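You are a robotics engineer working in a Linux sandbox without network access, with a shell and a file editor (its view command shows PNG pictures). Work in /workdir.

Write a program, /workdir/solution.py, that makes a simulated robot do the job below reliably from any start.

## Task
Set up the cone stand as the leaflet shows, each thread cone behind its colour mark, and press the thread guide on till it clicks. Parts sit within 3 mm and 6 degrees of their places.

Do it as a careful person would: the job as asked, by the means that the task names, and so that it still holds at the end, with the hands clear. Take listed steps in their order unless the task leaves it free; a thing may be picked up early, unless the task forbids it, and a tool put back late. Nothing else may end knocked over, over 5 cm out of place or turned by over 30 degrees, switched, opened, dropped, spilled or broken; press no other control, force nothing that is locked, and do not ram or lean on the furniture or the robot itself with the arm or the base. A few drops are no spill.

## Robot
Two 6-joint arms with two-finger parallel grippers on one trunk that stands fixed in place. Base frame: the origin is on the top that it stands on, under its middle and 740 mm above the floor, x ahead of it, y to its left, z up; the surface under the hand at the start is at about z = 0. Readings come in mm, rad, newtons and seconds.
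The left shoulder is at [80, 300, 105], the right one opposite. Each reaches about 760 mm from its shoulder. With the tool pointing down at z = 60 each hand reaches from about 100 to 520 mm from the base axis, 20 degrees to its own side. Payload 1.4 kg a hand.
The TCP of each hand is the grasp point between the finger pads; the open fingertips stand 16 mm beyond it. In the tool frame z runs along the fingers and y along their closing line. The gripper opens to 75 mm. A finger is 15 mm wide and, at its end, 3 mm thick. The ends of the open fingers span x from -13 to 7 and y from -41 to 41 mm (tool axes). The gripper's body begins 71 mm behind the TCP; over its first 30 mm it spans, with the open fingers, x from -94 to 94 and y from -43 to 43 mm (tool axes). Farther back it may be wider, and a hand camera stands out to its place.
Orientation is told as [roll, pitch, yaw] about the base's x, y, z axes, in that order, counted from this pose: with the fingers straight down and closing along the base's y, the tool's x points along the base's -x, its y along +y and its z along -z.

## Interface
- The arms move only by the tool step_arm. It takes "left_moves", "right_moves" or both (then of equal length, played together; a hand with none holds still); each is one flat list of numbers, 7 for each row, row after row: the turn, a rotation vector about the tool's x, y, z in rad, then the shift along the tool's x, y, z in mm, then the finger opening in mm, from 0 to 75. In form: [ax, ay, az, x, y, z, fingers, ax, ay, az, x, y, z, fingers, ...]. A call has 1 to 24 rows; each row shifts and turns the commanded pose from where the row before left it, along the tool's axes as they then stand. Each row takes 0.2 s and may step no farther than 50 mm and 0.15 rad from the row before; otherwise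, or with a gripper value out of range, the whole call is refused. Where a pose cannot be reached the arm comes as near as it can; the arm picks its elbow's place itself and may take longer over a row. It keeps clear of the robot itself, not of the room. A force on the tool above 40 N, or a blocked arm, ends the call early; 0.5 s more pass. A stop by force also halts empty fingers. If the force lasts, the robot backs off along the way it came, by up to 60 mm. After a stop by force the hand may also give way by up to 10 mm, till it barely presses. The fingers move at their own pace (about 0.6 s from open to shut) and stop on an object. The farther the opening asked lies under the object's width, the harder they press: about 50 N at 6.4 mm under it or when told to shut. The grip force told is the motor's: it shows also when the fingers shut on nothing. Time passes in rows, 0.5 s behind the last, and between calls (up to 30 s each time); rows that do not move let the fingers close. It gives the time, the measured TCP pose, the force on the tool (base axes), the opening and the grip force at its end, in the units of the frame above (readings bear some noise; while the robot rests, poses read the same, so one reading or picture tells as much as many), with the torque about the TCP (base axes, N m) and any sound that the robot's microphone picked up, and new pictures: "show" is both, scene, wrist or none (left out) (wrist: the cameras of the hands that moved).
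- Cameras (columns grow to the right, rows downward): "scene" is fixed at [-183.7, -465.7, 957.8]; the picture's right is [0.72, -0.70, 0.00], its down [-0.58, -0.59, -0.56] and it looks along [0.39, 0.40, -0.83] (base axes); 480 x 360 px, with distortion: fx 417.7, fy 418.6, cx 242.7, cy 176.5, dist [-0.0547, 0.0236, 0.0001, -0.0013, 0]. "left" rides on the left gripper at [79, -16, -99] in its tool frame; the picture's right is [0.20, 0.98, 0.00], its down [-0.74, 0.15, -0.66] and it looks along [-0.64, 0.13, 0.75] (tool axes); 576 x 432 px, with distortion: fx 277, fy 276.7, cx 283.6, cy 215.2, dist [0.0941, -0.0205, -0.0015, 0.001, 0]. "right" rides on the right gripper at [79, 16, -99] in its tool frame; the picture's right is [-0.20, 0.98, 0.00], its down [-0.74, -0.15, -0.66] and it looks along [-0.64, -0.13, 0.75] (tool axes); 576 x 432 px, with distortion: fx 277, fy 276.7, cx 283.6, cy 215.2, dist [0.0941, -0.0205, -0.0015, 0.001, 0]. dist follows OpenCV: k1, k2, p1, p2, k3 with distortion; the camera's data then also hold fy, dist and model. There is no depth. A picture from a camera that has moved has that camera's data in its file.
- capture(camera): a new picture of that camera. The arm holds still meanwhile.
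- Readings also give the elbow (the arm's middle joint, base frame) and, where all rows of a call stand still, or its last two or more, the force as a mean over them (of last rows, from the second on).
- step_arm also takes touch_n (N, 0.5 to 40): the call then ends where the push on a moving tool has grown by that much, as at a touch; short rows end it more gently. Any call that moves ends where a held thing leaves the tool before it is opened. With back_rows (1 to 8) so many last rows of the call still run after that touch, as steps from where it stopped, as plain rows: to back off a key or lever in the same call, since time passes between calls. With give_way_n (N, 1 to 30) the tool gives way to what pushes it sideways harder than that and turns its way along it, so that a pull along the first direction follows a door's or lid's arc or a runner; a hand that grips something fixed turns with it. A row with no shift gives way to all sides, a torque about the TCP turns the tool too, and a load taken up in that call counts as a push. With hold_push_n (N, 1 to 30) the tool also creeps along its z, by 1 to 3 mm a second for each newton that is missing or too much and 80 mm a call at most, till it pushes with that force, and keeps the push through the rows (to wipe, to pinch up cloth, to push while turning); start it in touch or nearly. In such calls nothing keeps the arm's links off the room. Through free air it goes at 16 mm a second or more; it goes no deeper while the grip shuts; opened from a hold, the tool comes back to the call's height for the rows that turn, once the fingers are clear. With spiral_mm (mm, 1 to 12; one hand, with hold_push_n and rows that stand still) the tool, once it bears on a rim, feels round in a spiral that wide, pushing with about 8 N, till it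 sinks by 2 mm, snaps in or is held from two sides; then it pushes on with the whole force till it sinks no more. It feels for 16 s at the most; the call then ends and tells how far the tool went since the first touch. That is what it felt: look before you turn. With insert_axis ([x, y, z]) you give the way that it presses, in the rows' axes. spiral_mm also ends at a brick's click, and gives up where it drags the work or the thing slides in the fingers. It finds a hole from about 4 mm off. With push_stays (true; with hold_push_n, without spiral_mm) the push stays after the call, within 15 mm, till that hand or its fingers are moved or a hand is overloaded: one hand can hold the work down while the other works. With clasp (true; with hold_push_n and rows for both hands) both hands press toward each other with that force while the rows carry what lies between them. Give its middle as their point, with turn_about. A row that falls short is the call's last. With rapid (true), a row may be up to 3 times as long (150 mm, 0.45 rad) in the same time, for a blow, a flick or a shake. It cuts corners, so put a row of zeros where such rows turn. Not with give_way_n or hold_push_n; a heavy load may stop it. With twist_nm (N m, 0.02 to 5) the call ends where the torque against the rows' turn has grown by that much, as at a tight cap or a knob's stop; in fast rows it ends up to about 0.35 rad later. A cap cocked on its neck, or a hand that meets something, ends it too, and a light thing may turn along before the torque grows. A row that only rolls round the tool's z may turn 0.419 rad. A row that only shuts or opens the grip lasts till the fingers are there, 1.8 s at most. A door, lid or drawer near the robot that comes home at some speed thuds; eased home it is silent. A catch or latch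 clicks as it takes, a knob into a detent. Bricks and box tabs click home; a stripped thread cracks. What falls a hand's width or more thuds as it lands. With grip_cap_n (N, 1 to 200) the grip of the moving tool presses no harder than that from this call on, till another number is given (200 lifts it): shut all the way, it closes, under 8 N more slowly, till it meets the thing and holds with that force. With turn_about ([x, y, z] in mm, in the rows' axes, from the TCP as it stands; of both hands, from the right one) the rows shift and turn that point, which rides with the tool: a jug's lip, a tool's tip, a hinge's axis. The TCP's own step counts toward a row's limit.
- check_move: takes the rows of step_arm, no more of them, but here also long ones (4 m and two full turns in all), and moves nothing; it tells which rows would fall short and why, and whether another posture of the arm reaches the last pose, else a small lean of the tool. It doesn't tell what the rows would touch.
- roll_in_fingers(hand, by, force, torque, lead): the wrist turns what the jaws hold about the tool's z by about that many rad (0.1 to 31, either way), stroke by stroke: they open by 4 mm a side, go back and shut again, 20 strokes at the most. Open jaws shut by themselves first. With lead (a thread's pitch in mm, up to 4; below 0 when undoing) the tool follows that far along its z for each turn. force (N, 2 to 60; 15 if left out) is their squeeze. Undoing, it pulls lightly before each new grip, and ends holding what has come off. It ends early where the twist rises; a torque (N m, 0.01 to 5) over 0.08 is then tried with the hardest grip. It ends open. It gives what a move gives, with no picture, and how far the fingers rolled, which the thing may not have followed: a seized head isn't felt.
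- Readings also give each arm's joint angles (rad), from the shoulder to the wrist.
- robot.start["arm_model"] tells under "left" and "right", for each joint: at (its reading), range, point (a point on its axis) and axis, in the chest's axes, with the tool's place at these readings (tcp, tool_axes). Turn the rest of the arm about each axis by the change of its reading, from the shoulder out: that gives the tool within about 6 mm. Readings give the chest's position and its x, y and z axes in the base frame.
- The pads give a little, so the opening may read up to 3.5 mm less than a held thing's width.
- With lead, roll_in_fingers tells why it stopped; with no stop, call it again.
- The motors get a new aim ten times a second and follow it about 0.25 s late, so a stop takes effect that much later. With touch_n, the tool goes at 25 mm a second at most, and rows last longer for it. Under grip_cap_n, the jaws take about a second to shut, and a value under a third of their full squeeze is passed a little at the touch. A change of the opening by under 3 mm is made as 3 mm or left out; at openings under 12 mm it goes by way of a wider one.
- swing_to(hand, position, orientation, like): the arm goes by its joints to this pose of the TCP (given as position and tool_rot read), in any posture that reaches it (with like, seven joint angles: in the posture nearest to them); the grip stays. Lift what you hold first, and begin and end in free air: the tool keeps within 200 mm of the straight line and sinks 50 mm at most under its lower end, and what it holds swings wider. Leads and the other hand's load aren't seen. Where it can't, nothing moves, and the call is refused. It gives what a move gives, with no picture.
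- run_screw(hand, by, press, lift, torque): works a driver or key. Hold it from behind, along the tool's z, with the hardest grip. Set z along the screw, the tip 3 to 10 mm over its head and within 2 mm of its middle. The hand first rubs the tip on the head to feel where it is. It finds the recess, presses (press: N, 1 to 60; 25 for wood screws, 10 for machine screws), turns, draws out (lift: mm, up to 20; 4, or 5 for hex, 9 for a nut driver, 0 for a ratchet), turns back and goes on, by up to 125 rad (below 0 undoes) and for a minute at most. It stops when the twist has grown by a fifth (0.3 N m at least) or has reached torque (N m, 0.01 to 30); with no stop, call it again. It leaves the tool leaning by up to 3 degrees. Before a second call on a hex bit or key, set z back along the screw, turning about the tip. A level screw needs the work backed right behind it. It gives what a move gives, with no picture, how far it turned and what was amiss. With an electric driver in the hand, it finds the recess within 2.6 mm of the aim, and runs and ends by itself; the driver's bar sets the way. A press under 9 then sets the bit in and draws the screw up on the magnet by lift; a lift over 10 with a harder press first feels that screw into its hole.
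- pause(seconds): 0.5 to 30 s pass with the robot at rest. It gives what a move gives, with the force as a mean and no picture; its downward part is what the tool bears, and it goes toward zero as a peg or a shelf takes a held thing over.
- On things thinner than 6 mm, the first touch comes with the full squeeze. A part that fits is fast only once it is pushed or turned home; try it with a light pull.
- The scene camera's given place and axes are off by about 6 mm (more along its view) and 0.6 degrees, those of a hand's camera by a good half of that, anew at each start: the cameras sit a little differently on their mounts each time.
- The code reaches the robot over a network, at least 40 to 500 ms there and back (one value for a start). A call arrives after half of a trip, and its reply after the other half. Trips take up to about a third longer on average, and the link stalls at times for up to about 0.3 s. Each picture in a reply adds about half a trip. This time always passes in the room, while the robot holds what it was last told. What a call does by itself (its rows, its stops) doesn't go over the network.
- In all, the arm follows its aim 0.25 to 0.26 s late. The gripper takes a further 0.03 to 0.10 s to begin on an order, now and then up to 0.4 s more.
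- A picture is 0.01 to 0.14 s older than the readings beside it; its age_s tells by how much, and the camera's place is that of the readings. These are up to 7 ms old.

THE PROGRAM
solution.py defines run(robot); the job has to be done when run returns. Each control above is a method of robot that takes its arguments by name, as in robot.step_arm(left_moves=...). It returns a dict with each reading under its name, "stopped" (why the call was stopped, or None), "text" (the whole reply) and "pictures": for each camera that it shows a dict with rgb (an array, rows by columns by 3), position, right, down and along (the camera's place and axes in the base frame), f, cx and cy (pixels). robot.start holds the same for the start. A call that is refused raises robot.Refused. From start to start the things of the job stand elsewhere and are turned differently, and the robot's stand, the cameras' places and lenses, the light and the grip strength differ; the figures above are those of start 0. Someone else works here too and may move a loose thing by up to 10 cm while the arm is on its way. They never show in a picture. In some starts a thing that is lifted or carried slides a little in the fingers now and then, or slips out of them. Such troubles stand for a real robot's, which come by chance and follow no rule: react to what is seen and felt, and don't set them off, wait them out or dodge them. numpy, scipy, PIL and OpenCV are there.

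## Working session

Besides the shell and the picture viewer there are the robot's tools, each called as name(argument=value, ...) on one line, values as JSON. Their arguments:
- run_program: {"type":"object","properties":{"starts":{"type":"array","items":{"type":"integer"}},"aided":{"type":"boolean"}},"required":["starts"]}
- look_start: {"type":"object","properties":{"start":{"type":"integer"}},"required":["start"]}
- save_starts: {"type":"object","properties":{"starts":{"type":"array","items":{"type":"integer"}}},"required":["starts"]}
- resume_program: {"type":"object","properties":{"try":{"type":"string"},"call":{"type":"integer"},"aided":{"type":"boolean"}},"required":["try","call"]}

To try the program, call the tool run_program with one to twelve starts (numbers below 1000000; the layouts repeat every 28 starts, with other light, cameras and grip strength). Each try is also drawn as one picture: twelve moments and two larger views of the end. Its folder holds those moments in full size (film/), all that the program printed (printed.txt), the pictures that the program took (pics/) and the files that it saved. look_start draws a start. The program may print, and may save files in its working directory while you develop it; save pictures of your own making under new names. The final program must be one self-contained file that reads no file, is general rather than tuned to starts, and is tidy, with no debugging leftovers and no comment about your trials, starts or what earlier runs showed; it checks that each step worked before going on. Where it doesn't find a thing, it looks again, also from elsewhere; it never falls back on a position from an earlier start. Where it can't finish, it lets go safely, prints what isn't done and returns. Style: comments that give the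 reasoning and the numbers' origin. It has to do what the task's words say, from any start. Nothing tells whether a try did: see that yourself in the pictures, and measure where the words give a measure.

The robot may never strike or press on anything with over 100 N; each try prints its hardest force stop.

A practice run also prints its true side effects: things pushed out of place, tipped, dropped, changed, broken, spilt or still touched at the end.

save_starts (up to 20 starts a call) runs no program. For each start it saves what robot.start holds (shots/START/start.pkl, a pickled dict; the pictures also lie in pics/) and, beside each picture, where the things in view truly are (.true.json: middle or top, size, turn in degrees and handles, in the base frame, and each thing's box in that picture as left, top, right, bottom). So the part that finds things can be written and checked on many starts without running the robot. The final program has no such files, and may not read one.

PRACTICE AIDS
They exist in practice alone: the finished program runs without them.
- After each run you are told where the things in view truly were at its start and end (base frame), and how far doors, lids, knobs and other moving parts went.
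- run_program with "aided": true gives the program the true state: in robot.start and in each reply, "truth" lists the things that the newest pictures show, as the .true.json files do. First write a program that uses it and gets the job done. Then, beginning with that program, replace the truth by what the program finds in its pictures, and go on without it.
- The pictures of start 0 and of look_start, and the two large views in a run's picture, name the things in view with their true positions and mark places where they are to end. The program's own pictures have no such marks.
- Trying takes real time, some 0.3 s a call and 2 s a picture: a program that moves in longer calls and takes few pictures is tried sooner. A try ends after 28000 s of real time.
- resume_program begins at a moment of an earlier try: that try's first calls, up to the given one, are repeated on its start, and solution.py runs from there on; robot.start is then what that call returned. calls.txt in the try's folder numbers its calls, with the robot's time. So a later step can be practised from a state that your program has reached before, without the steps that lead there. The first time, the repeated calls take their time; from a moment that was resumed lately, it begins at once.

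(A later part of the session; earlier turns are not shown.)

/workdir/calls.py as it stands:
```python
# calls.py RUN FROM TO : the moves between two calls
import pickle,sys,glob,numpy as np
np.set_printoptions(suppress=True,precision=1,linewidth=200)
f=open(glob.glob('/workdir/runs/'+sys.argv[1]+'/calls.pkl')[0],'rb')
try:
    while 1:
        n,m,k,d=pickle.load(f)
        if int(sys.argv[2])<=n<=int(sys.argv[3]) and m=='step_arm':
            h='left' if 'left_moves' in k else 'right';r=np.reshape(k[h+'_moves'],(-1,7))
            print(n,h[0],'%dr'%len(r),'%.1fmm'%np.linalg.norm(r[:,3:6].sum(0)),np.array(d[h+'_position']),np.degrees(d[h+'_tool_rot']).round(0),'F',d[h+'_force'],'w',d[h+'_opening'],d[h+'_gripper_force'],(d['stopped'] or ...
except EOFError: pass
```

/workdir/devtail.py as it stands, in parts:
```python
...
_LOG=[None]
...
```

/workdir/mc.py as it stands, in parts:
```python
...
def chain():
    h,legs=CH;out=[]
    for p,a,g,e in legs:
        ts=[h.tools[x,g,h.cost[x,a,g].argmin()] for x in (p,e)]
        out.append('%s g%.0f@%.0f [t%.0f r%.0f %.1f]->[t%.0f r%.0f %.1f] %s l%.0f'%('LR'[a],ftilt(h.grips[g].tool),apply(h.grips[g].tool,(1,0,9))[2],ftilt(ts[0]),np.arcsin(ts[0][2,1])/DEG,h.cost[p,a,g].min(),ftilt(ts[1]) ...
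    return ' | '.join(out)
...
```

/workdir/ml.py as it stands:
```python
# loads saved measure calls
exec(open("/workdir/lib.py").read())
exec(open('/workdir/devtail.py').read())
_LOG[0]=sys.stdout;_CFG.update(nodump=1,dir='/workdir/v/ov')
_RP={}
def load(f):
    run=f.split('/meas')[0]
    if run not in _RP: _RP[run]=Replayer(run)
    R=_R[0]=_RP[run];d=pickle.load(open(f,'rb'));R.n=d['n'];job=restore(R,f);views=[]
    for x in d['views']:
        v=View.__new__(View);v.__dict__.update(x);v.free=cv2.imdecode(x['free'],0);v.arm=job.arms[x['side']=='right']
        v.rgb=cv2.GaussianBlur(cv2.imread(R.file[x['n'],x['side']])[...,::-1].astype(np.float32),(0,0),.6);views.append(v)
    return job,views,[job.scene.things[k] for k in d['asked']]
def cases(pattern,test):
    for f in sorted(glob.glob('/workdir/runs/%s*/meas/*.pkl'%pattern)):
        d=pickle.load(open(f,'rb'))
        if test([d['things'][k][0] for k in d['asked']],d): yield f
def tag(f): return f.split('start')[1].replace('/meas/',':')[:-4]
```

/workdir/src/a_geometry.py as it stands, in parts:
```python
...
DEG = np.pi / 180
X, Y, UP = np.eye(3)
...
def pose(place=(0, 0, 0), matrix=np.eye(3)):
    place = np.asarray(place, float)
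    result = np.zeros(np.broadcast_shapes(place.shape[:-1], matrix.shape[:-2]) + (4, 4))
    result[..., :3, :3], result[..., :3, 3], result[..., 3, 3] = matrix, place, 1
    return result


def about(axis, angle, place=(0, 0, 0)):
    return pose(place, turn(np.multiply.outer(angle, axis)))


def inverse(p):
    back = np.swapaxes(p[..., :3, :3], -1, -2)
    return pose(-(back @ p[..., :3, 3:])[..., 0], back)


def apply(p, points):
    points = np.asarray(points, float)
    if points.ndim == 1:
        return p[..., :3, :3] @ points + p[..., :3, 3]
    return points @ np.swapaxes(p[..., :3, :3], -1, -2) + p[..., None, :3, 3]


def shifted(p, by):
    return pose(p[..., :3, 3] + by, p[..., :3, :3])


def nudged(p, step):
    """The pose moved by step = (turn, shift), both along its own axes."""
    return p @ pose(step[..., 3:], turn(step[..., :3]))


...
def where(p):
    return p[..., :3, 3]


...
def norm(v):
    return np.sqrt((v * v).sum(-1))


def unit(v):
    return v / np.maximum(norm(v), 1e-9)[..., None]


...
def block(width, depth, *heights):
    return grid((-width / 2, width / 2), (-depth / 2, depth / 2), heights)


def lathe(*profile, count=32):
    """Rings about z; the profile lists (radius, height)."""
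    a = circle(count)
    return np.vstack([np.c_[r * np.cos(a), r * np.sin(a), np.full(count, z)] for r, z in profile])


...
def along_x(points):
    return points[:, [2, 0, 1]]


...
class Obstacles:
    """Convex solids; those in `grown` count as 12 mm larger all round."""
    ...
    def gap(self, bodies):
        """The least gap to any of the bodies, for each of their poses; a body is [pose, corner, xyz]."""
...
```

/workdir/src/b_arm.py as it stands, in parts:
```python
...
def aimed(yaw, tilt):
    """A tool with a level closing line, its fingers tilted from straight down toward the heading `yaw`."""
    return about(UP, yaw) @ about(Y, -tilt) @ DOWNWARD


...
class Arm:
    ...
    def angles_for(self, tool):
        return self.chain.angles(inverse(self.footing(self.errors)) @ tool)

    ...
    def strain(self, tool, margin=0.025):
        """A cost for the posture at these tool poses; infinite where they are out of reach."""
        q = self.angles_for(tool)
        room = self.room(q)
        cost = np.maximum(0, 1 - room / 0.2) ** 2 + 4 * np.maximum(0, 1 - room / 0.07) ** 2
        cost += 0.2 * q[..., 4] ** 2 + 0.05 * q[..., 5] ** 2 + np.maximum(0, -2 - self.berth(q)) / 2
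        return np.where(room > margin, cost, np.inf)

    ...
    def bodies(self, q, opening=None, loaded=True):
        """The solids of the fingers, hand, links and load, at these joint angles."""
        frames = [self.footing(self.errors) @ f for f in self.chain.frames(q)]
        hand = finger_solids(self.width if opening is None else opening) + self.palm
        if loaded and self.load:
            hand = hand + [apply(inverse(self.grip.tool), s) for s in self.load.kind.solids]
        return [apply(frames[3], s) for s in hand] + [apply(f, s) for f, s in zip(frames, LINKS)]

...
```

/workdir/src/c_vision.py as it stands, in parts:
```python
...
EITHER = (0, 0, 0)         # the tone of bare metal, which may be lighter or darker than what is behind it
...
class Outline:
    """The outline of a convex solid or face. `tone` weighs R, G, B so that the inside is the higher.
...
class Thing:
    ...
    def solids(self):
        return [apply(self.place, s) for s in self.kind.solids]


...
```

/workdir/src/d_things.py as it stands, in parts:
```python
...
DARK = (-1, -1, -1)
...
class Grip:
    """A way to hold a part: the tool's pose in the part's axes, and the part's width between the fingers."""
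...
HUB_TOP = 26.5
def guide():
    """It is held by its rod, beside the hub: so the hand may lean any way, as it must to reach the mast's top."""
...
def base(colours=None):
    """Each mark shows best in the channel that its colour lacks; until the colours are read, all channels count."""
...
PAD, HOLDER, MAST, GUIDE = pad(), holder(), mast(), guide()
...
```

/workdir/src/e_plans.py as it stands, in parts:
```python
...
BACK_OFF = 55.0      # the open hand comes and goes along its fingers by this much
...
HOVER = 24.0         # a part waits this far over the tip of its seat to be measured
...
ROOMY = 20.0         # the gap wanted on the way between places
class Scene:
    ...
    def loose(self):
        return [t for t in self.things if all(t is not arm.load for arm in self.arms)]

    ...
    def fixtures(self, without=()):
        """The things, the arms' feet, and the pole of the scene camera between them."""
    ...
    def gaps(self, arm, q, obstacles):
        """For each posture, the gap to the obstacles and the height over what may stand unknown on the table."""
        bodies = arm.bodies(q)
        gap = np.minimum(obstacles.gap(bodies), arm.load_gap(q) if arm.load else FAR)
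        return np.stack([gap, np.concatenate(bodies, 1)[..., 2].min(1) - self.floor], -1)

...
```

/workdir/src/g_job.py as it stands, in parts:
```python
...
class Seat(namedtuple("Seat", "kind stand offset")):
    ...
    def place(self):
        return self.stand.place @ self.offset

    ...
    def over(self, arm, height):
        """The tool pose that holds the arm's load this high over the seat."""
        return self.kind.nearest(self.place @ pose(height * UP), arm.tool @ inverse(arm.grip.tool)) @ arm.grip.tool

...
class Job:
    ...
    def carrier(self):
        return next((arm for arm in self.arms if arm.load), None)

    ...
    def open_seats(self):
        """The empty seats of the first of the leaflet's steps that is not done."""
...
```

View /workdir/v/a.png

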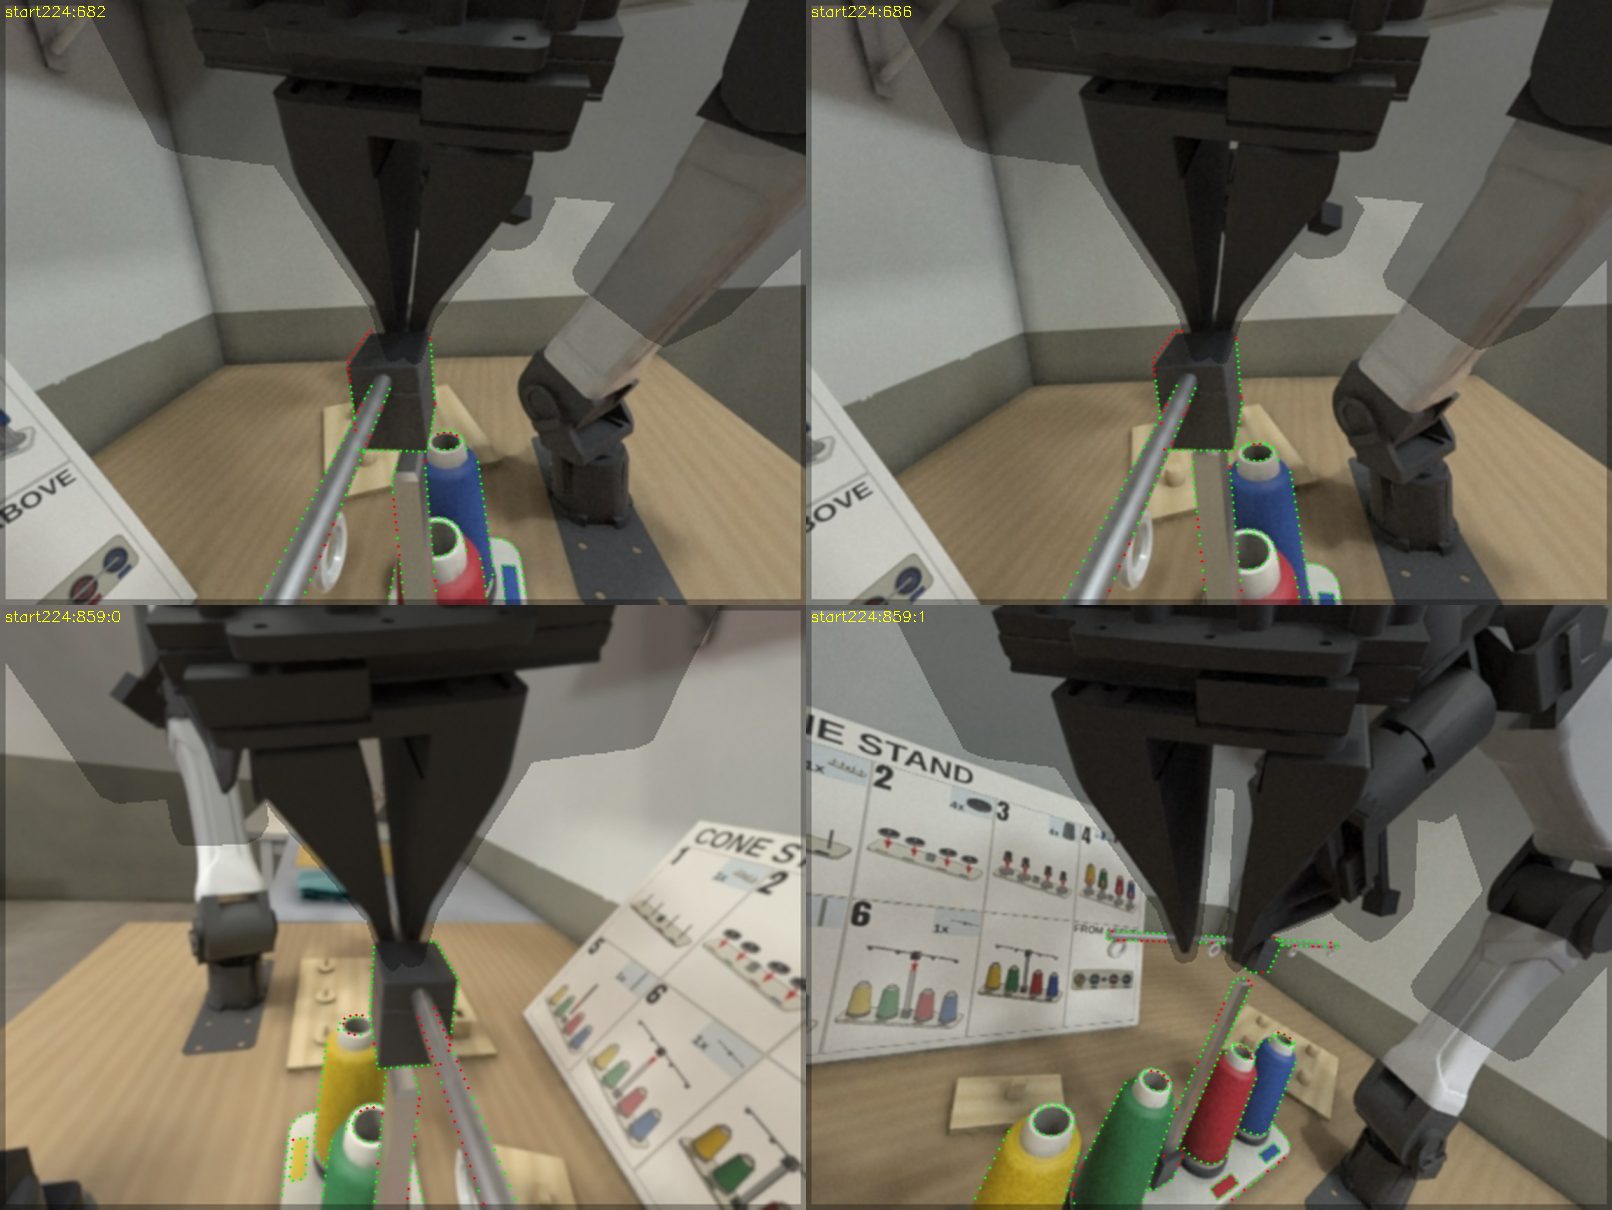

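```bash
cd /workdir; export OMP_NUM_THREADS=1; python3 ovm.py 2 0.7 033_start232:576:0 033_start232:576:1 033_start232:583:0 033_start232:583:1
```

```text
(no output)
```

View /workdir/v/a.png

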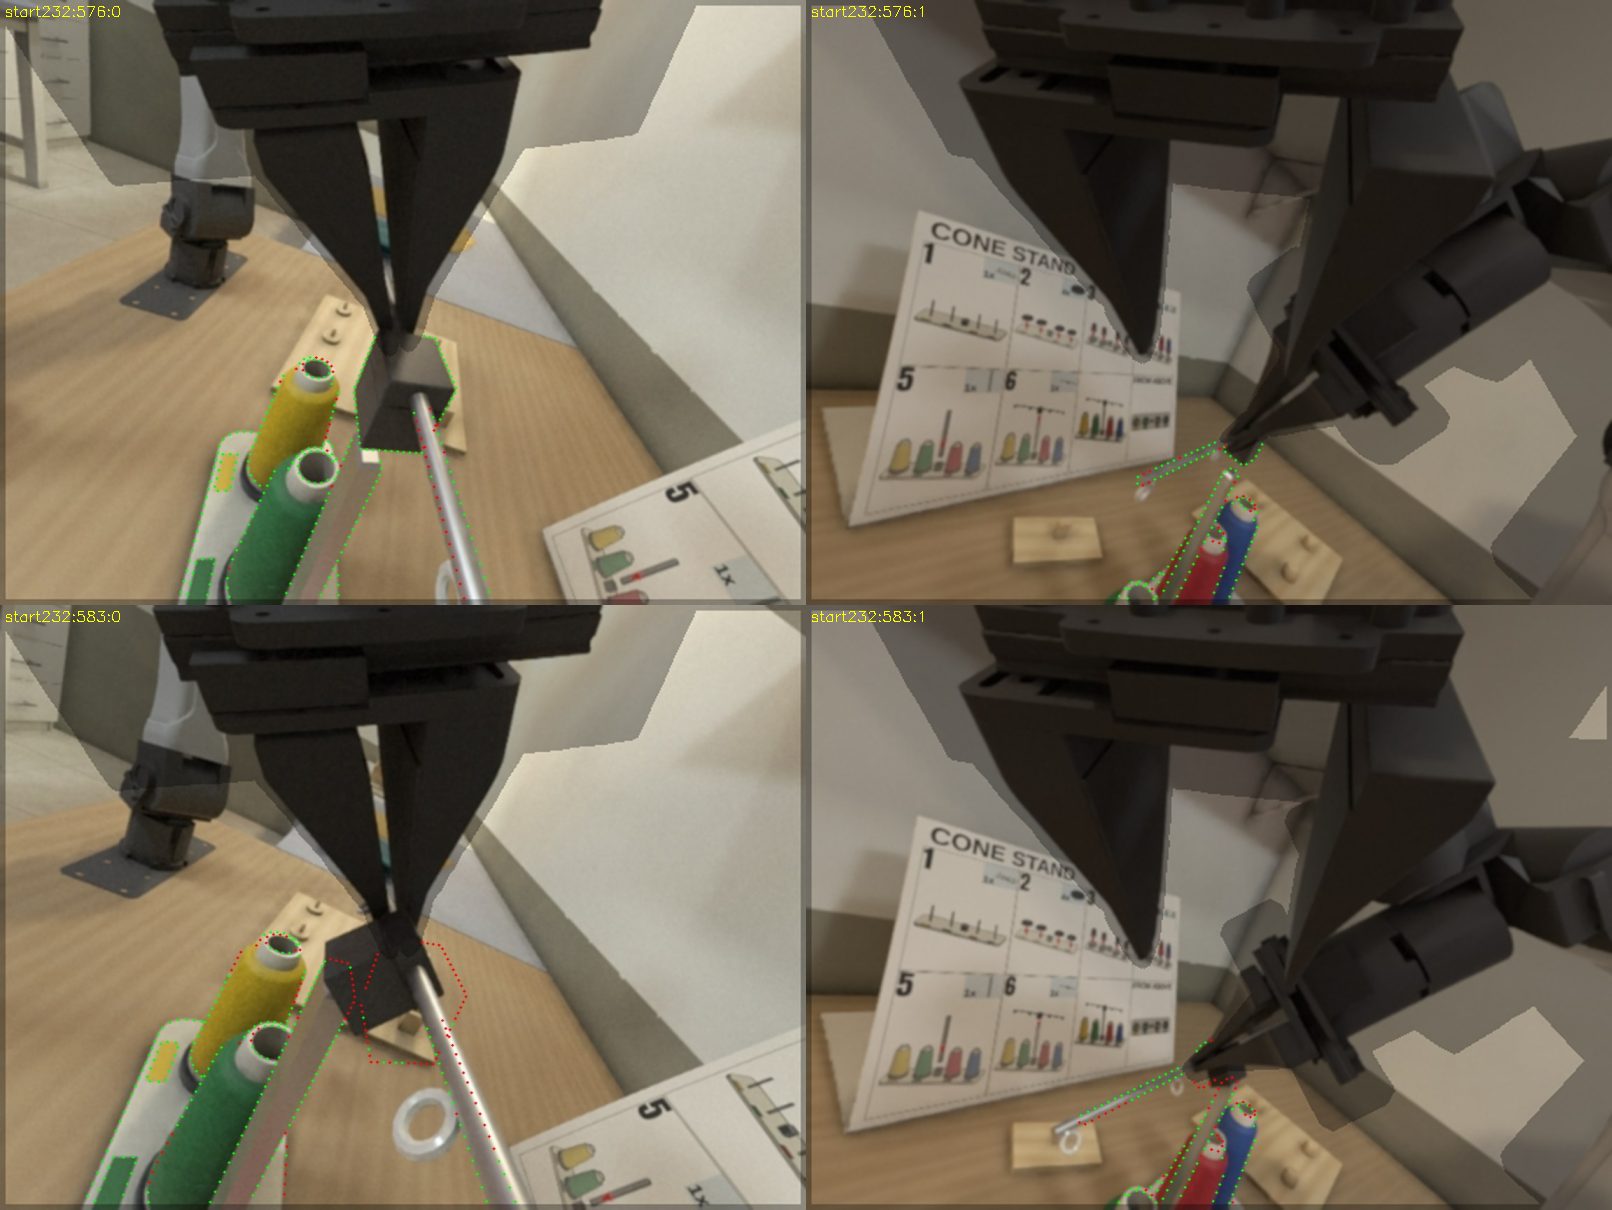

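```bash
cd /workdir; export OMP_NUM_THREADS=1; python3 calls.py 033_start232 573 586; for r in runs/025_* runs/027_* runs/031_* runs/033_*; do echo "$r $(awk '/^== .*thread guide/{g=1} g&&/watcher/{printf "w:%s ",$2} g&&/NOT ENT/{printf "NE "} g&&/^==/{printf "| %s t%s ",$(NF-5),$(NF-1)} g&&/see.*v[123] base.*guide/{last=$0} g&&/sink/&&!s{s=1; printf "[%s %s %s %s] ",$3,$4,$5,$6}' $r/dev.log | cut -c1-200)"; done
```

```text
573 r 4r 7.2mm [259.1 -59.  268.5] [-28. -20. 109.] F [0.0, 1.2, 1.6] w 4.1 58.1  
574 r 3r 4.8mm [259.7 -61.7 264.2] [-28. -20. 110.] F [0.2, 0.2, 1.8] w 4.1 58.3  
577 r 3r 7.3mm [258.4 -61.4 257.1] [-28. -21. 110.] F [0.6, -0.2, 1.6] w 4.1 57.7  
578 r 2r 4.3mm [260.6 -61.1 252.3] [-28. -20. 110.] F [0.2, -0.1, -1.1] w 4.1 58.1  
579 r 5r 15.9mm [266.4 -57.8 251.1] [-32. -21. 111.] F [0.0, 0.0, 6.9] w 4.1 58.0  
580 r 4r 13.6mm [269.8 -54.7 248.1] [-34. -22. 112.] F [0.3, -0.5, 7.2] w 4.1 58.0  
581 r 3r 9.9mm [272.8 -53.3 236.2] [-35. -22. 112.] F [1.7, 0.7, 5.3] w 3.7 58.2  
584 r 8r 39.5mm [264.8 -60.1 251.8] [-29. -20. 110.] F [-1.3, -1.3, -1.1] w 3.7 57.8  
runs/025_start120 | right t31 w:True [15.2 of 18.2 F] NE w:True 
runs/025_start126 | right t25 w:True [15.1 of 15.9 F] 
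runs/025_start128 | right t26 w:True [17.3 of 17.6 F] 
runs/025_start129 | right t35 w:True [14.8 of 15.8 F] 
runs/025_start130 
runs/025_start131 | right t25 w:True [16.8 of 16.7 F] 
runs/025_start132 | right t31 w:True [16.3 of 17.8 F] 
runs/025_start133 | right t25 w:True [16.5 of 16.9 F] 
runs/025_start135 | 20 t31.] [9.0 of 15.1 F] | right t36 w:True 
runs/025_start136 | right t26 w:True [16.5 of 16.8 F] 
runs/025_start138 | right t32 w:True [17.3 of 17.4 F] 
runs/025_start139 | right t24 w:True [15.7 of 16.2 F] 
runs/027_start168 | left t31 w:False [16.8 of 16.9 F] 
runs/027_start170 | right t26 w:True [16.9 of 17.3 F] 
runs/027_start171 | right t26 w:True [16.6 of 17.3 F] 
runs/027_start173 | right t32 w:True [17.5 of 17.6 F] 
runs/027_start174 | 2 t20.] [7.9 of 17.4 F] | right t32 w:True 
runs/027_start175 | right t23 w:True [15.9 of 17.1 F] 
runs/027_start177 | right t26 w:True [17.5 of 16.9 F] 
runs/027_start178 | right t31 w:True [16.8 of 17.0 F] 
runs/027_start179 | RELAY t20.] [11.1 of 18.1 F] | right t44 w:True 
runs/027_start180 | 9 t31.] [12.8 of 18.2 F] | right t26 w:True 
runs/027_start181 | right t35 w:True [16.2 of 16.9 F] 
runs/031_start198 | right t26 w:True [18.8 of 17.6 F] 
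runs/031_start199 | right t17 
runs/031_start201 | right t32 w:True [16.5 of 17.3 F] 
runs/031_start202 | 2 t20.] [9.4 of 17.9 F] | right t43 w:True 
runs/031_start203 | right t24 | right t31 w:True [15.3 of 16.6 F] 
runs/031_start205 | right t30 | right t30 | right t16 w:True [15.3 of 16.1 F] 
runs/031_start206 
runs/031_start207 | right t22 | right t33 w:True [14.3 of 16.1 F] 
runs/031_start209 
runs/031_start210 | right t26 w:True [18.6 of 17.4 F] 
runs/031_start212 | right t26 w:True [15.9 of 16.5 F] 
runs/031_start213 | right t26 | right t23 w:True [15.9 of 15.9 F] 
runs/033_start224 | left t32 w:False [ahead 18.1 of 17.9] NE NE NE w:False NE NE NE w:False NE NE NE | right t32 w:True 
runs/033_start226 | right t26 w:True [ahead 0.8 of 16.3] 
runs/033_start228 | right t25 [ahead 0.0 of 17.7] | right t28 w:True 
runs/033_start230 | 0 t20.] [ahead 19.5 of 16.7] | right t32 w:True 
runs/033_start232 | right t25 w:True [ahead 21.6 of 16.1] NE w:True NE w:True NE w:True NE w:True NE | RELAY t27.] | right t22 | 10 t31.] | 10 t31.] | 34 t30.] | 34 t30.] | 32 t30.] | 33 t30.] | 34 t30.] | 41 t19.] | r
runs/033_start235 | RELAY t20.] [ahead 13.6 of 15.9] | right t44 w:True 
runs/033_start236 | 7 t31.] [ahead 21.1 of 17.9] | 4 t32.] | right t38 w:True 
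runs/033_start239 | right t25 w:True [ahead 0.1 of 17.0] 
runs/033_start242 | right t31 w:True [ahead 1.3 of 16.8] 
runs/033_start243 | right t29 w:True [ahead -2.2 of 17.8] 
runs/033_start244 | right t31 w:True [ahead 0.5 of 16.6] 
runs/033_start247 | right t35 | 22 t20.] | 10 t31.] [ahead 13.4 of 18.6] | 16 t31.] | right t47 w:True 
```

```bash
cd /workdir; export OMP_NUM_THREADS=1; python3 ovm.py 3 0.5 033_start224:664:0:0.3,0.45,0.7,1 033_start224:672:0:0.3,0.45,0.7,1 033_start224:682:0:0.3,0.45,0.7,1 033_start232:564:0:0.3,0.45,0.7,1  033_start232:576:0:0.3,0.45,0.7,1 033_start232:576:1:0.4,0.62,0.65,0.95
```

```text
(no output)
```

View /workdir/v/a.png

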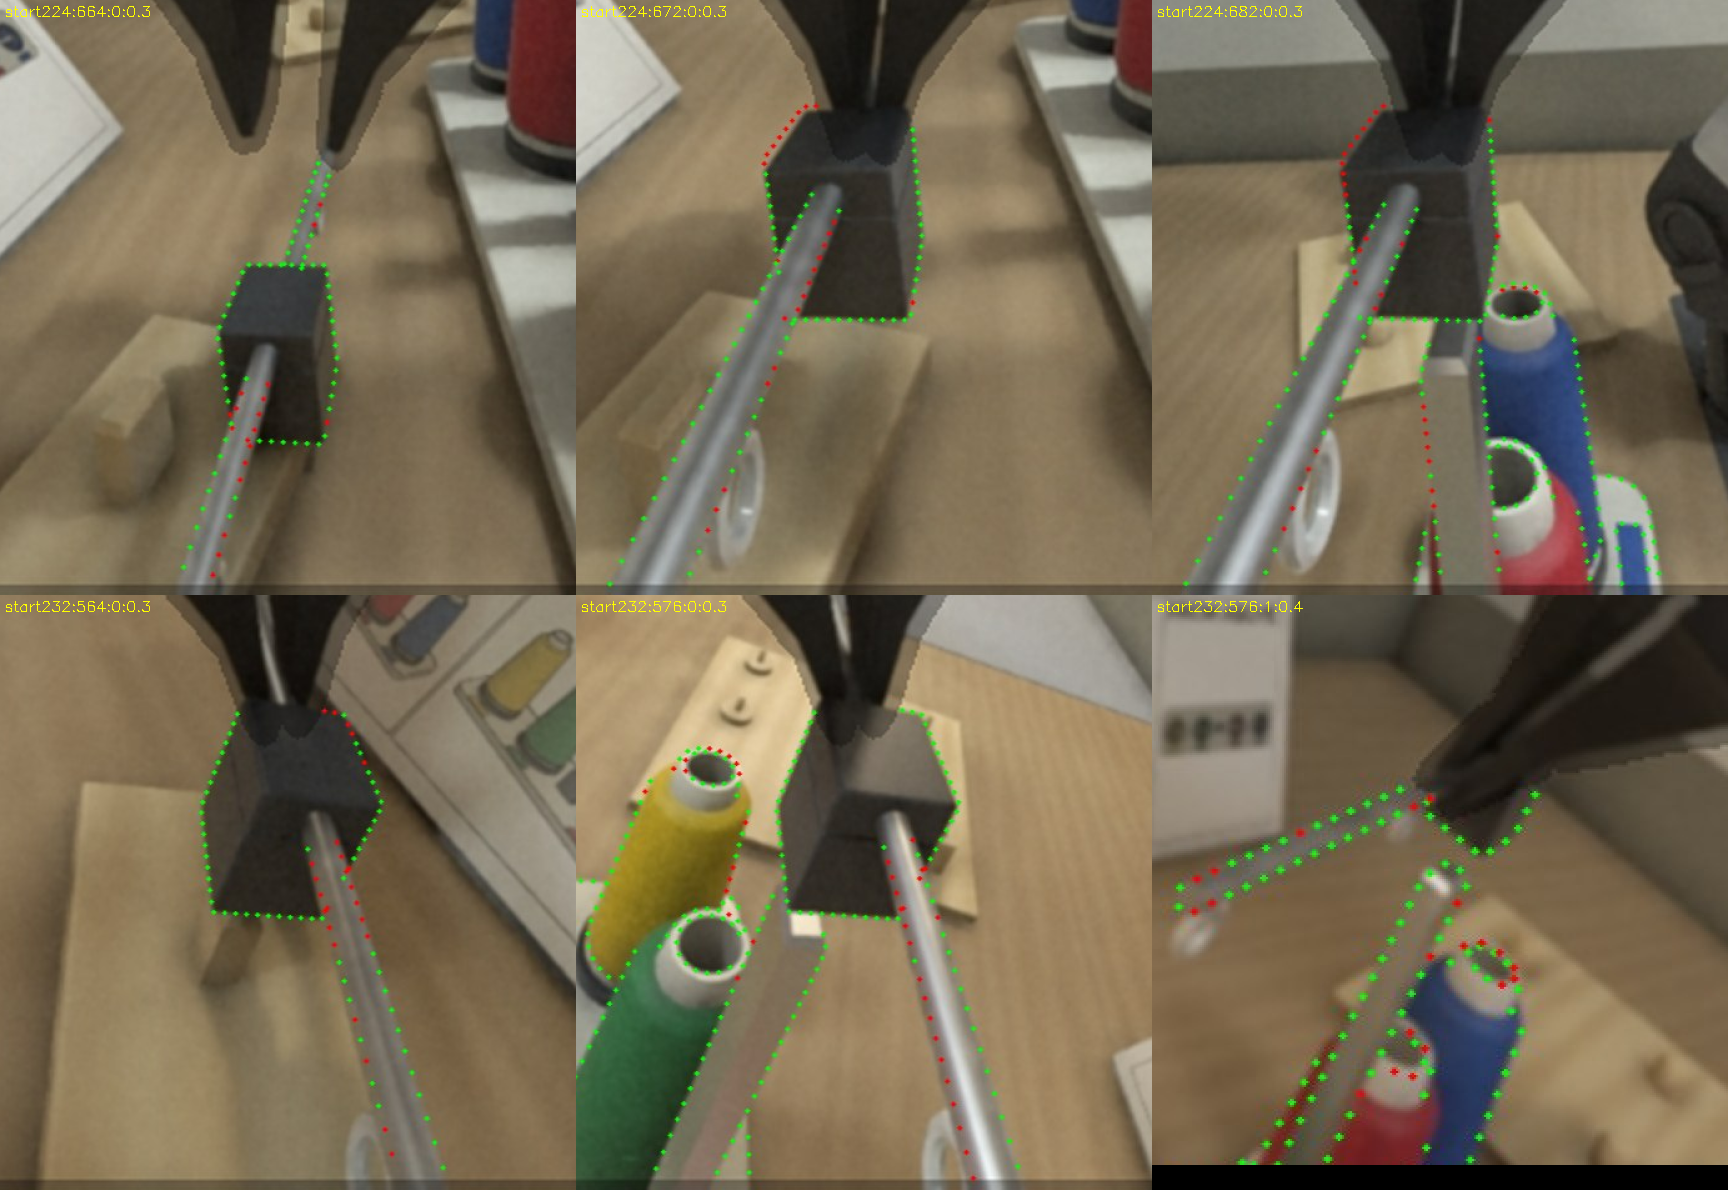

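```bash
cd /workdir; export OMP_NUM_THREADS=1; cat lib.py | head; cat > gb.py <<'E'
exec(open('ml.py').read())
import re,glob
_LOG[0]=open('/dev/null','w')
P=lambda *a:sys.stdout.write(' '.join(map(str,a))+'\n')
np.set_printoptions(precision=1,suppress=True,linewidth=200)
C=[]
for r in sorted(glob.glob('runs/02[3-9]_*')+glob.glob('runs/03*')):
    try: txt=open(r+'/dev.log').read()
    except: continue
    for m in re.finditer(r'see #(\d+) v(\d) base.*\| guide.*rel \[(.*?)\] \[(.*?)\] *(\w*)\n(.*)',txt):
        rel=np.array(m[3].split(),float)
        if 191.5<rel[2]<199 and 'sink' in m[6] and glob.glob('%s/meas/%03d.pkl'%(r,int(m[1]))): C.append(('/workdir/%s/meas/%03d.pkl'%(r,int(m[1])),rel,m[4]))
import pickle;pickle.dump(C,open('/tmp/gcases.pkl','wb'))
for c in C: P(tag(c[0]),c[1],c[2])
E
python3 gb.py
```

```text
import glob,pickle,json,sys,time
for _f in sorted(glob.glob('/workdir/src/*.py')): exec(compile(open(_f).read(),_f,'exec'))
np.set_printoptions(suppress=True,precision=2,linewidth=180)
0:585 [  1.1  -0.5 195.5] -0.7 -0.1
10:548 [ -0.5  -0.4 193.6] 0.6 0.3
11:610 [  0.7  -0.8 195.1] -0.2  0.1
15:573 [ -0.4   0.  195.1]  0.1 -0.3
22:664 [  0.3  -0.4 194.3] -0.   0.2
5:618 [ -0.1  -0.6 194.3] -0.7  0. 
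7:555 [ -0.2   0.1 194.8] -0.4  0.5
120:594 [ -0.6  -0.5 194.3] 0.1 0.4
126:547 [  0.3  -0.1 194. ]  1.1 -0.4
128:634 [ -0.1   0.4 193.8] 0.6 0.9
129:586 [ -0.1  -0.6 194.6] 0.7 1.3
131:601 [ -0.3  -0.4 193.9] 0.5 0.6
132:551 [ -0.4   0.  195.8]  0.1 -0.1
133:638 [ -0.4   0.6 195.1] -1.2 -0.8
135:576 [  0.5   0.  193.3] -0.7  0.2
136:579 [ -1.    0.3 193.9] -0.1  0.4
138:599 [ -0.1   0.1 193.7] 1.4 0.1
139:559 [ -0.4   0.1 194.9] -0.1 -0.2
142:588 [  0.6  -0.  195.4] 1.6 0.5
142:793 [ -0.2  -0.5 193.4]  1.5 -0.3
149:365 [  0.1  -0.7 193.5] 0.3 0.6
151:471 [  0.1   0.5 193.4] -0.3 -0. 
153:440 [ -0.4  -0.4 195.5] -0.5  0.7
168:599 [ -0.5  -0.7 194.8] -0.4  0.3
170:568 [  0.6  -0.3 193.8]  0.4 -0.4
171:600 [  0.3   0.2 194.4]  0.3 -0.5
173:576 [  0.1  -0.2 193.4] -0.9  0.4
174:593 [  0.3   0.1 195.8]  0.1 -0.1
175:583 [ -0.6   0.6 194.2] -0.5  0. 
177:635 [  0.5   0.8 194.1] -0.3 -0.8
178:573 [ -0.8   0.6 193.4]  0.7 -0.4
179:586 [ -0.5   0.5 194.4]  0.3 -0.7
180:590 [  0.3  -0.4 193.6] -0.9  1. 
181:572 [ -0.1   0.2 193. ] -0.3 -0.4
143:360 [ -0.2   0.4 194.5] -0.1 -0.2
149:745 [  0.3  -0.1 193.3] -0.  -0.2
150:441 [ -0.8   1.1 193.9] -0.4 -0.1
198:338 [  0.1  -0.5 192.6] 1.4 2.2
201:291 [  0.5  -0.3 194.5] -0.1  0.1
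202:406 [ -0.5  -0.1 194.5] 0.7 0.5
203:400 [  0.4   0.2 194.2] 0.4 0.4
205:446 [ -0.3  -0.4 193.4] 0.1 0.3
207:590 [  0.1   0.3 195.4] -0.4 -0.2
210:321 [ -0.2   0.7 192.9]  0.4 -0.1
212:385 [  0.4   0.1 194.3]  0.  -0.1
213:450 [  0.4  -0.7 193. ] -0.4 -0.7
199:642 [ -0.1  -0.2 194.2] -0.6  0. 
224:864 [ -0.5   0.1 193.9] 0.3 0.2
226:605 [  0.1  -0.6 195.3] 1.1 0.6
228:595 [ -0.6  -0.6 195. ] -0.2 -0.7
230:589 [  0.8  -0.4 192.2] -0.5 -0.2
232:1248 [  0.3   0.3 194.3] -0.4 -0.1
235:613 [  0.3   0.2 195.1]  0.2 -0.2
236:643 [  0.1   0.2 193.9] 0.6 0.3
239:597 [  0.2  -0.6 194.1] 0.2 0. 
242:580 [  0.1   0.2 194.9] -1.4 -0.5
244:564 [ -0.2   0.3 194.7] 0.8 0.1
247:724 [ -0.3  -0.6 196.2] -0.2  0.5
```

```bash
cd /workdir; export OMP_NUM_THREADS=1; cat > gb2.py <<'E'
exec(open('ml.py').read())
_LOG[0]=open('/dev/null','w')
P=lambda *a:(sys.stdout.write(' '.join(map(str,a))+'\n'),sys.stdout.flush())
np.set_printoptions(precision=2,suppress=True,linewidth=200)
C=pickle.load(open('/tmp/gcases.pkl','rb'))
C=[c for c in C if int(c[0].split('runs/')[1][:3])>=25]
D=[]
for f,_,_ in C:
    try: job,views,(stand,g)=load(f);D.append((f,job,views,g,job.scene.stand.place.copy(),job.carrier.grip))
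    except Exception as e: P('skip',f,e)
def setup(r=2.2,w=1,hub=(23.5,19.45,0,HUB_TOP),grey=3):
    rod = along_x(lathe((r, -140), (r, 140), count=12)) + 21.6 * UP
    GUIDE.outlines=[Outline(block(*hub), DARK, greyer=1.5), Outline(rod, EITHER,w, keep=lambda p, eye: np.abs(p[:, 0]) > 16, greyer=grey)]
def test(name,nv,verbose=False):
    R=[]
    rs=np.random.default_rng(0)
    for f,job,views,g,sp,grip in D:
        job.scene.stand.place=nudged(sp,np.r_[0,0,0,rs.normal(size=3)]);a=job.carrier
        a.grip=Grip(0*UP,nudged(grip.tool,rs.normal(size=6)*(0.03,0.03,0.01,1.5,0.5,1.5)),0*UP,grip.width)
        try:
            for _ in range(3): r=_measure(job.eyes,views[:nv],g,True)
        except Trouble as e: R.append([np.nan]*6);continue
        d=inverse(job.scene.stand.place)@g.place;s=np.sign((inverse(job.scene.stand.place)@a.camera)[0,3])
        R.append([d[0,3]*s,d[1,3],d[2,3],d[0,2]/DEG*s,d[1,2]/DEG,r.support])
        if verbose: P(tag(f),np.array(R[-1]))
    R=np.array(R);P(name,'nv',nv,'mean',np.nanmean(R,0),'sd',np.nanstd(R,0),'n>1.5',(norm(R[:,:2])>1.5).sum(),'nan',np.isnan(R[:,0]).sum(),'of',len(R))
if __name__=='__main__':
  for a in sys.argv[1:]:
    k=eval('dict(%s)'%a);nv=k.pop('nv',1);v=k.pop('v',0);setup(**k);test(a,nv,v)
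E
(python3 gb2.py "v=1" "nv=2" "w=0.3" > /tmp/a1.txt 2>&1 &  python3 gb2.py "r=2.0" "r=2.0,w=0.3" "r=2.0,nv=2" > /tmp/a2.txt 2>&1; wait); cat /tmp/a1.txt /tmp/a2.txt
```

```text
120:594 [ -0.67  -0.17 194.3   -0.01   0.48   0.87]
126:547 [  1.4   -0.59 194.41  -0.8   -0.17   0.72]
128:634 [ -0.48   0.91 193.52  -1.35   0.46   0.79]
129:586 [ -0.35  -0.23 193.8   -0.19   0.27   0.72]
131:601 [  0.17  -0.51 194.36  -1.46   0.74   0.81]
132:551 [ -1.91   0.57 195.03   0.19  -0.13   0.73]
133:638 [ -0.53   0.69 194.62  -0.88  -0.96   0.8 ]
135:576 [  1.46  -0.89 194.25  -0.79   0.32   0.85]
136:579 [ -0.54   0.28 194.29  -2.66   0.01   0.84]
138:599 [  0.55  -0.37 193.71   1.18   0.33   0.79]
139:559 [ -0.38   0.2  195.71  -1.5    0.07   0.78]
142:588 [ -1.03   0.22 195.7   -0.47   0.56   0.87]
142:793 [  0.25  -0.65 194.04  -0.4    0.08   0.74]
149:365 [  0.97  -1.65 193.92   0.36   0.37   0.83]
151:471 [  0.1    0.48 194.2   -0.42  -0.69   0.93]
153:440 [ -1.11   0.2  194.92  -0.55   0.54   0.79]
168:599 [  0.74  -0.82 194.87   0.39   0.33   0.69]
170:568 [  1.72  -0.7  193.61  -1.25  -0.98   0.73]
171:600 [ -0.26   0.68 193.75  -0.91  -0.53   0.76]
173:576 [  1.43  -0.71 193.43  -0.6    0.37   0.75]
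174:593 [  0.51  -0.13 196.21   0.06  -0.11   0.78]
175:583 [  0.09   0.27 194.39  -1.34  -0.43   0.71]
177:635 [ -0.37   1.28 194.05  -1.45  -0.14   0.76]
178:573 [  1.06   0.63 192.58  -0.36   0.08   0.68]
179:586 [  0.52  -0.4  194.97  -0.93   0.2    0.83]
180:590 [  3.05  -1.82 196.46  -2.35  -0.81   0.74]
181:572 [ -0.81   0.5  193.51  -1.29  -0.56   0.71]
143:360 [ -0.06   0.29 194.66  -0.16  -0.21   0.69]
149:745 [  1.1   -0.64 193.78  -0.81   0.02   0.72]
150:441 [ -2.12   0.61 194.14   0.16   1.49   0.88]
198:338 [  0.7   -0.41 193.04  -1.25  -0.12   0.72]
201:291 [  0.99  -0.34 194.75  -1.05  -0.32   0.73]
202:406 [ -1.06   0.41 194.89   0.3    0.68   0.85]
203:400 [  6.41   0.02 193.13   1.83   2.96   0.54]
205:446 [  0.36  -0.78 192.96   0.04  -0.04   0.75]
207:590 [  1.62  -0.75 196.37   0.92  -0.6    0.73]
210:321 [  0.06   0.47 194.73  -0.92   0.08   0.72]
212:385 [  1.21  -0.27 194.7   -2.43  -0.35   0.8 ]
213:450 [  0.44  -0.8  193.81  -0.54  -0.63   0.92]
199:642 [  0.91  -0.47 195.36  -0.18  -0.56   0.79]
224:864 [ -0.86   0.28 192.63  -1.07   0.14   0.64]
226:605 [  0.37  -0.46 194.78  -0.66  -0.61   0.8 ]
228:595 [  0.27  -1.03 195.36  -0.97  -0.59   0.75]
230:589 [  1.99  -1.6  192.83  -0.45  -0.47   0.69]
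232:1248 [  0.54   0.03 194.65  -0.29  -0.49   0.82]
235:613 [  0.9   -0.44 195.81  -0.14  -0.57   0.83]
236:643 [ -0.14   0.17 194.62  -0.04   0.08   0.86]
239:597 [  0.11  -0.28 193.41  -0.58  -0.32   0.76]
242:580 [  0.07   0.04 194.69  -0.58  -0.29   0.67]
244:564 [ -1.89   0.66 193.28   0.69   0.05   0.73]
247:724 [ -0.37  -0.39 196.14   0.07   0.2    0.88]
v=1 nv 1 mean [  0.34  -0.16 194.37  -0.55  -0.02   0.77] sd [1.32 0.66 0.95 0.84 0.64 0.07] n>1.5 12 nan 0 of 51
nv=2 nv 2 mean [  0.05  -0.02 194.14   0.04   0.12   0.77] sd [0.74 0.42 0.92 0.75 0.76 0.07] n>1.5 1 nan 0 of 51
w=0.3 nv 1 mean [  0.25  -0.15 194.4   -0.61  -0.2    0.85] sd [1.03 0.68 0.94 1.06 0.51 0.06] n>1.5 11 nan 1 of 51
r=2.0 nv 1 mean [  0.55  -0.27 194.58  -1.01   0.02   0.79] sd [1.21 0.69 0.94 1.31 0.6  0.08] n>1.5 14 nan 0 of 51
r=2.0,w=0.3 nv 1 mean [  0.36  -0.2  194.44  -0.91  -0.02   0.87] sd [1.03 0.68 0.91 1.16 0.55 0.07] n>1.5 13 nan 1 of 51
r=2.0,nv=2 nv 2 mean [  0.11  -0.16 194.27   0.18   0.71   0.77] sd [0.56 0.42 0.94 1.05 1.18 0.08] n>1.5 1 nan 0 of 51
```

```bash
cd /workdir; export OMP_NUM_THREADS=1; cat > w1.py <<'E'
exec(open('ml.py').read())
P=lambda *a:(sys.stdout.write(' '.join(map(str,a))+'\n'),sys.stdout.flush())
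for f in sys.argv[1:]:
    job,views,(stand,g)=load('/workdir/runs/'+f);sc=job.scene;arm=job.carrier;w=sc.other(arm);seat=job.open_seats()[0];kind=seat.kind
    P(f,arm.side,'tool',where(arm.tool),'q',arm.q,'wq',w.q,where(w.tool))
    tip, seated = apply(seat.place, (kind.depth + HOVER / 2) * UP), seat.over(arm, 0)
    way = arm.angles_for(np.array([seat.over(arm, kind.depth / 2), seated, seated @ pose(-BACK_OFF * UP)]))
    also=[solid for body in arm.bodies(way, loaded=False) for solid in body]
    point=tip;self=sc
    for distance in (150,260):
        arm=w
        heading = np.arctan2(*(point - arm.chain.foot)[1::-1])
        yaw, tilt, roll, down, aside = self.random.uniform((-110, -20, -30, 3, -25), (110, 75, 30, 22, 25), (12000, 5)).T * DEG
        stretch = self.random.uniform(-0.25, 0.85, len(yaw))
        tools = aimed(heading + yaw, tilt) @ about(X, roll)
        sight = unit(np.c_[np.tan(aside), -np.tan(down), np.ones(len(yaw))]) * distance * np.exp(stretch)[:, None]
        tools = shifted(tools, point - where(tools @ arm.mount @ pose(sight)))
        eyes, q = where(tools @ arm.mount), arm.angles_for(tools)
        ok=np.isfinite(arm.strain(tools));P(distance,'reachable',ok.sum())
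        other, obstacles = self.other(arm), self.obstacles(arm, also=also)
        limbs = [b[0] for b in other.bodies(other.q[None], loaded=False)]
        screens, barrier = Obstacles(self.fixtures(()) + limbs), Obstacles(limbs)
        line = np.stack([eyes[ok], point + 35 * unit(eyes[ok] - point)], 1)
        a=self.gaps(arm, q[ok], obstacles).min(1) > ROOMY;b=screens.gap([line]) > 0
        P(' roomy',a.sum(),'free',b.sum(),'both',(a&b).sum(), 'barrier',sum(barrier.gap(arm.bodies(np.linspace(arm.q, goal, 20))).min() > -10 for goal in q[ok][a&b]))
        P(np.array([Obstacles([s]).gap([line[a]]).clip(-1,0).astype(bool).sum() for s in self.fixtures(()) + limbs]))
        P(np.c_[eyes[ok][a],screens.gap([line[a]])][:10])
        arm=job.carrier
E
python3 w1.py 033_start224/meas/675.pkl
```

```text
033_start224/meas/675.pkl left tool [174.6 -89.2 263.9] q [-1.3 -1.3  0.9 -0.1  0.   0.4] wq [-0.9 -2.1  1.6 -0.1  0.   0. ] [ 184.4 -446.2  225.6]
150 reachable 2052
 roomy 1 free 1983 both 1 barrier 0
[0 0 0 0 0 0 0 0 0 0 0 0 0 0 0 0 0 0 0 0 0 0 0 0 0 0 0 0 0 0 0 0 0 0 0 0 0 0 0 0 0 0 0 0 0 0 0 0 0 0 0]
[[ -45.6 -211.3  284.5   30.4]]
260 reachable 222
 roomy 0 free 222 both 0 barrier 0
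[0 0 0 0 0 0 0 0 0 0 0 0 0 0 0 0 0 0 0 0 0 0 0 0 0 0 0 0 0 0 0 0 0 0 0 0 0 0 0 0 0 0 0 0 0 0 0 0 0 0 0]
[]
```

```bash
cd /workdir; export OMP_NUM_THREADS=1; cat >> w1.py <<'E'
    arm=w;distance=150
    yaw, tilt, roll, down, aside = self.random.uniform((-110, -20, -30, 3, -25), (110, 75, 30, 22, 25), (12000, 5)).T * DEG
    stretch = self.random.uniform(-0.25, 0.85, len(yaw))
    tools = aimed(heading + yaw, tilt) @ about(X, roll)
    sight = unit(np.c_[np.tan(aside), -np.tan(down), np.ones(len(yaw))]) * distance * np.exp(stretch)[:, None]
    tools = shifted(tools, point - where(tools @ arm.mount @ pose(sight)))
    eyes, q = where(tools @ arm.mount), arm.angles_for(tools);ok=np.isfinite(arm.strain(tools))
    B=arm.bodies(q[ok]);names=['pole','footL','footR']+[t.kind.name for t in sc.loose() for s in t.solids()]
    for n,s in zip(names,sc.fixtures()):
        k=(Obstacles([s]).gap(B)<20).sum()
        if k: P(n,k)
    for n,S in(('limbs',limbs),('also',also)):
        G=np.array([Obstacles([],[s]).gap(B) for s in S]);P(n,(G<20).sum(1),(G.min(0)<20).sum(),np.sort(G.min(0))[::-1][[0,5,20,50,100]])
    P(np.percentile(norm(eyes[ok]-point),[0,25,50,75,100]),np.percentile(tilt[ok]/DEG,[0,25,50,75,100]))
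E
python3 w1.py 033_start224/meas/675.pkl | tail -12
```

```text
[[ -45.6 -211.3  284.5   30.4]]
260 reachable 222
 roomy 0 free 222 both 0 barrier 0
[0 0 0 0 0 0 0 0 0 0 0 0 0 0 0 0 0 0 0 0 0 0 0 0 0 0 0 0 0 0 0 0 0 0 0 0 0 0 0 0 0 0 0 0 0 0 0 0 0 0 0]
[]
pole 327
footR 7
blue thread cone 1
mast 395
limbs [1650 1832 1690 1874 1989 1781  325 1147    0  689 1646] 1991 [45.  45.  23.4  9.6 -2.5]
also [1487 1381 1496 1798 1792 1665 1502 1363 1503 1853 1850 1682 2000 1996 1923 1870 1868 1519  237  208  117 1240 1224  832    0    0    0  828  860  494 1846 1873 1447] 2002 [ 45.   34.1  16.7   2.8 -10.8]
[116.8 131.3 150.4 177.6 267.5] [-19.4  28.2  43.5  58.1  75. ]
```

```bash
cd /workdir; export OMP_NUM_THREADS=1; cat > w2.py <<'E'
exec(open('ml.py').read())
P=lambda *a:(sys.stdout.write(' '.join(map(str,a))+'\n'),sys.stdout.flush())
for f in sys.argv[1:]:
    job,views,(stand,g)=load('/workdir/runs/'+f);sc=job.scene;arm=job.carrier;w=sc.other(arm);seat=job.open_seats()[0];kind=seat.kind
    tip, seated = apply(seat.place, (kind.depth + HOVER / 2) * UP), seat.over(arm, 0)
    way = arm.angles_for(np.array([seat.over(arm, kind.depth / 2), seated, seated @ pose(-BACK_OFF * UP)]))
    also=[solid for body in arm.bodies(way, loaded=False) for solid in body]
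    point=tip;self=sc
    for lo,hi in (((-110, -20, -30, 3, -25), (110, 75, 30, 22, 25)),((-110, -20, -30, 3, -38), (110, 75, 30, 22, 38)),((-110, -20, -30, 3, -25), (110, 75, 30, 30, 25)),((-110, -20, -30, 3, -25), (110, 100, 30, 22, 25)),((-110, -20, -70, 3, -25), (110, 75, 70, 22, 25)),((-110, -20, -60, 3, -35), (110, 90, 60, 28, 35))):
        arm=w;distance=150
        heading = np.arctan2(*(point - arm.chain.foot)[1::-1])
        yaw, tilt, roll, down, aside = self.random.uniform(lo,hi, (12000, 5)).T * DEG
        stretch = self.random.uniform(-0.25, 0.85, len(yaw))
        tools = aimed(heading + yaw, tilt) @ about(X, roll)
        sight = unit(np.c_[np.tan(aside), -np.tan(down), np.ones(len(yaw))]) * distance * np.exp(stretch)[:, None]
        tools = shifted(tools, point - where(tools @ arm.mount @ pose(sight)))
        eyes, q = where(tools @ arm.mount), arm.angles_for(tools)
        ok=np.isfinite(arm.strain(tools))
        other, obstacles = self.other(arm), self.obstacles(arm, also=also)
        limbs = [b[0] for b in other.bodies(other.q[None], loaded=False)]
        screens, barrier = Obstacles(self.fixtures(()) + limbs), Obstacles(limbs)
        line = np.stack([eyes[ok], point + 35 * unit(eyes[ok] - point)], 1)
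        a=self.gaps(arm, q[ok], obstacles).min(1) > ROOMY;b=screens.gap([line]) > 0
        c=np.array([barrier.gap(arm.bodies(np.linspace(arm.q, goal, 20))).min() > -10 for goal in q[ok][a&b]],bool)
        P(lo,hi,'reachable',ok.sum(),' roomy',a.sum(),'free',b.sum(),'both',(a&b).sum(), 'barrier',c.sum())
        P(np.c_[eyes-point,np.c_[yaw,tilt,roll,down,aside]/DEG][ok][a&b][c][:5].round())
        arm=job.carrier
E
python3 w2.py 033_start224/meas/675.pkl; grep -c "watcher False" runs/02[57]_*/dev.log runs/033_*/dev.log | grep -v ':0'
```

```text
(-110, -20, -30, 3, -25) (110, 75, 30, 22, 25) reachable 2052  roomy 1 free 1983 both 1 barrier 0
[]
(-110, -20, -30, 3, -38) (110, 75, 30, 22, 38) reachable 2170  roomy 22 free 2094 both 22 barrier 15
[[ -13. -265.  -11.  -26.   52.  -24.   18.   37.]
 [  60. -246.   22.   39.   58.   28.   16.   33.]
 [ 115. -141.  -66.   17.   66.  -24.    8.   36.]
 [  57. -235.  -42.  -13.   65.  -30.   20.   34.]
 [  18. -265.  -48.    2.   64.   -0.    9.   35.]]
(-110, -20, -30, 3, -25) (110, 75, 30, 30, 25) reachable 1913  roomy 1 free 1845 both 1 barrier 0
[]
(-110, -20, -30, 3, -25) (110, 100, 30, 22, 25) reachable 1965  roomy 5 free 1912 both 5 barrier 0
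[]
(-110, -20, -70, 3, -25) (110, 75, 70, 22, 25) reachable 2204  roomy 7 free 2106 both 7 barrier 0
[]
(-110, -20, -60, 3, -35) (110, 90, 60, 28, 35) reachable 2278  roomy 30 free 2133 both 30 barrier 15
[[  51. -180.   17.  -16.   45.  -37.   27.   31.]
 [  77. -224.   51.   63.   57.   48.   26.   35.]
 [  54. -261.   33.   39.   60.   30.   21.   34.]
 [  27. -186.  -52.  -30.   43.  -54.   15.   34.]
 [ 125. -279.   64.   69.   40.   56.    6.   35.]]
runs/025_start130/dev.log:9
runs/027_start168/dev.log:3
runs/027_start181/dev.log:1
runs/033_start224/dev.log:5
```

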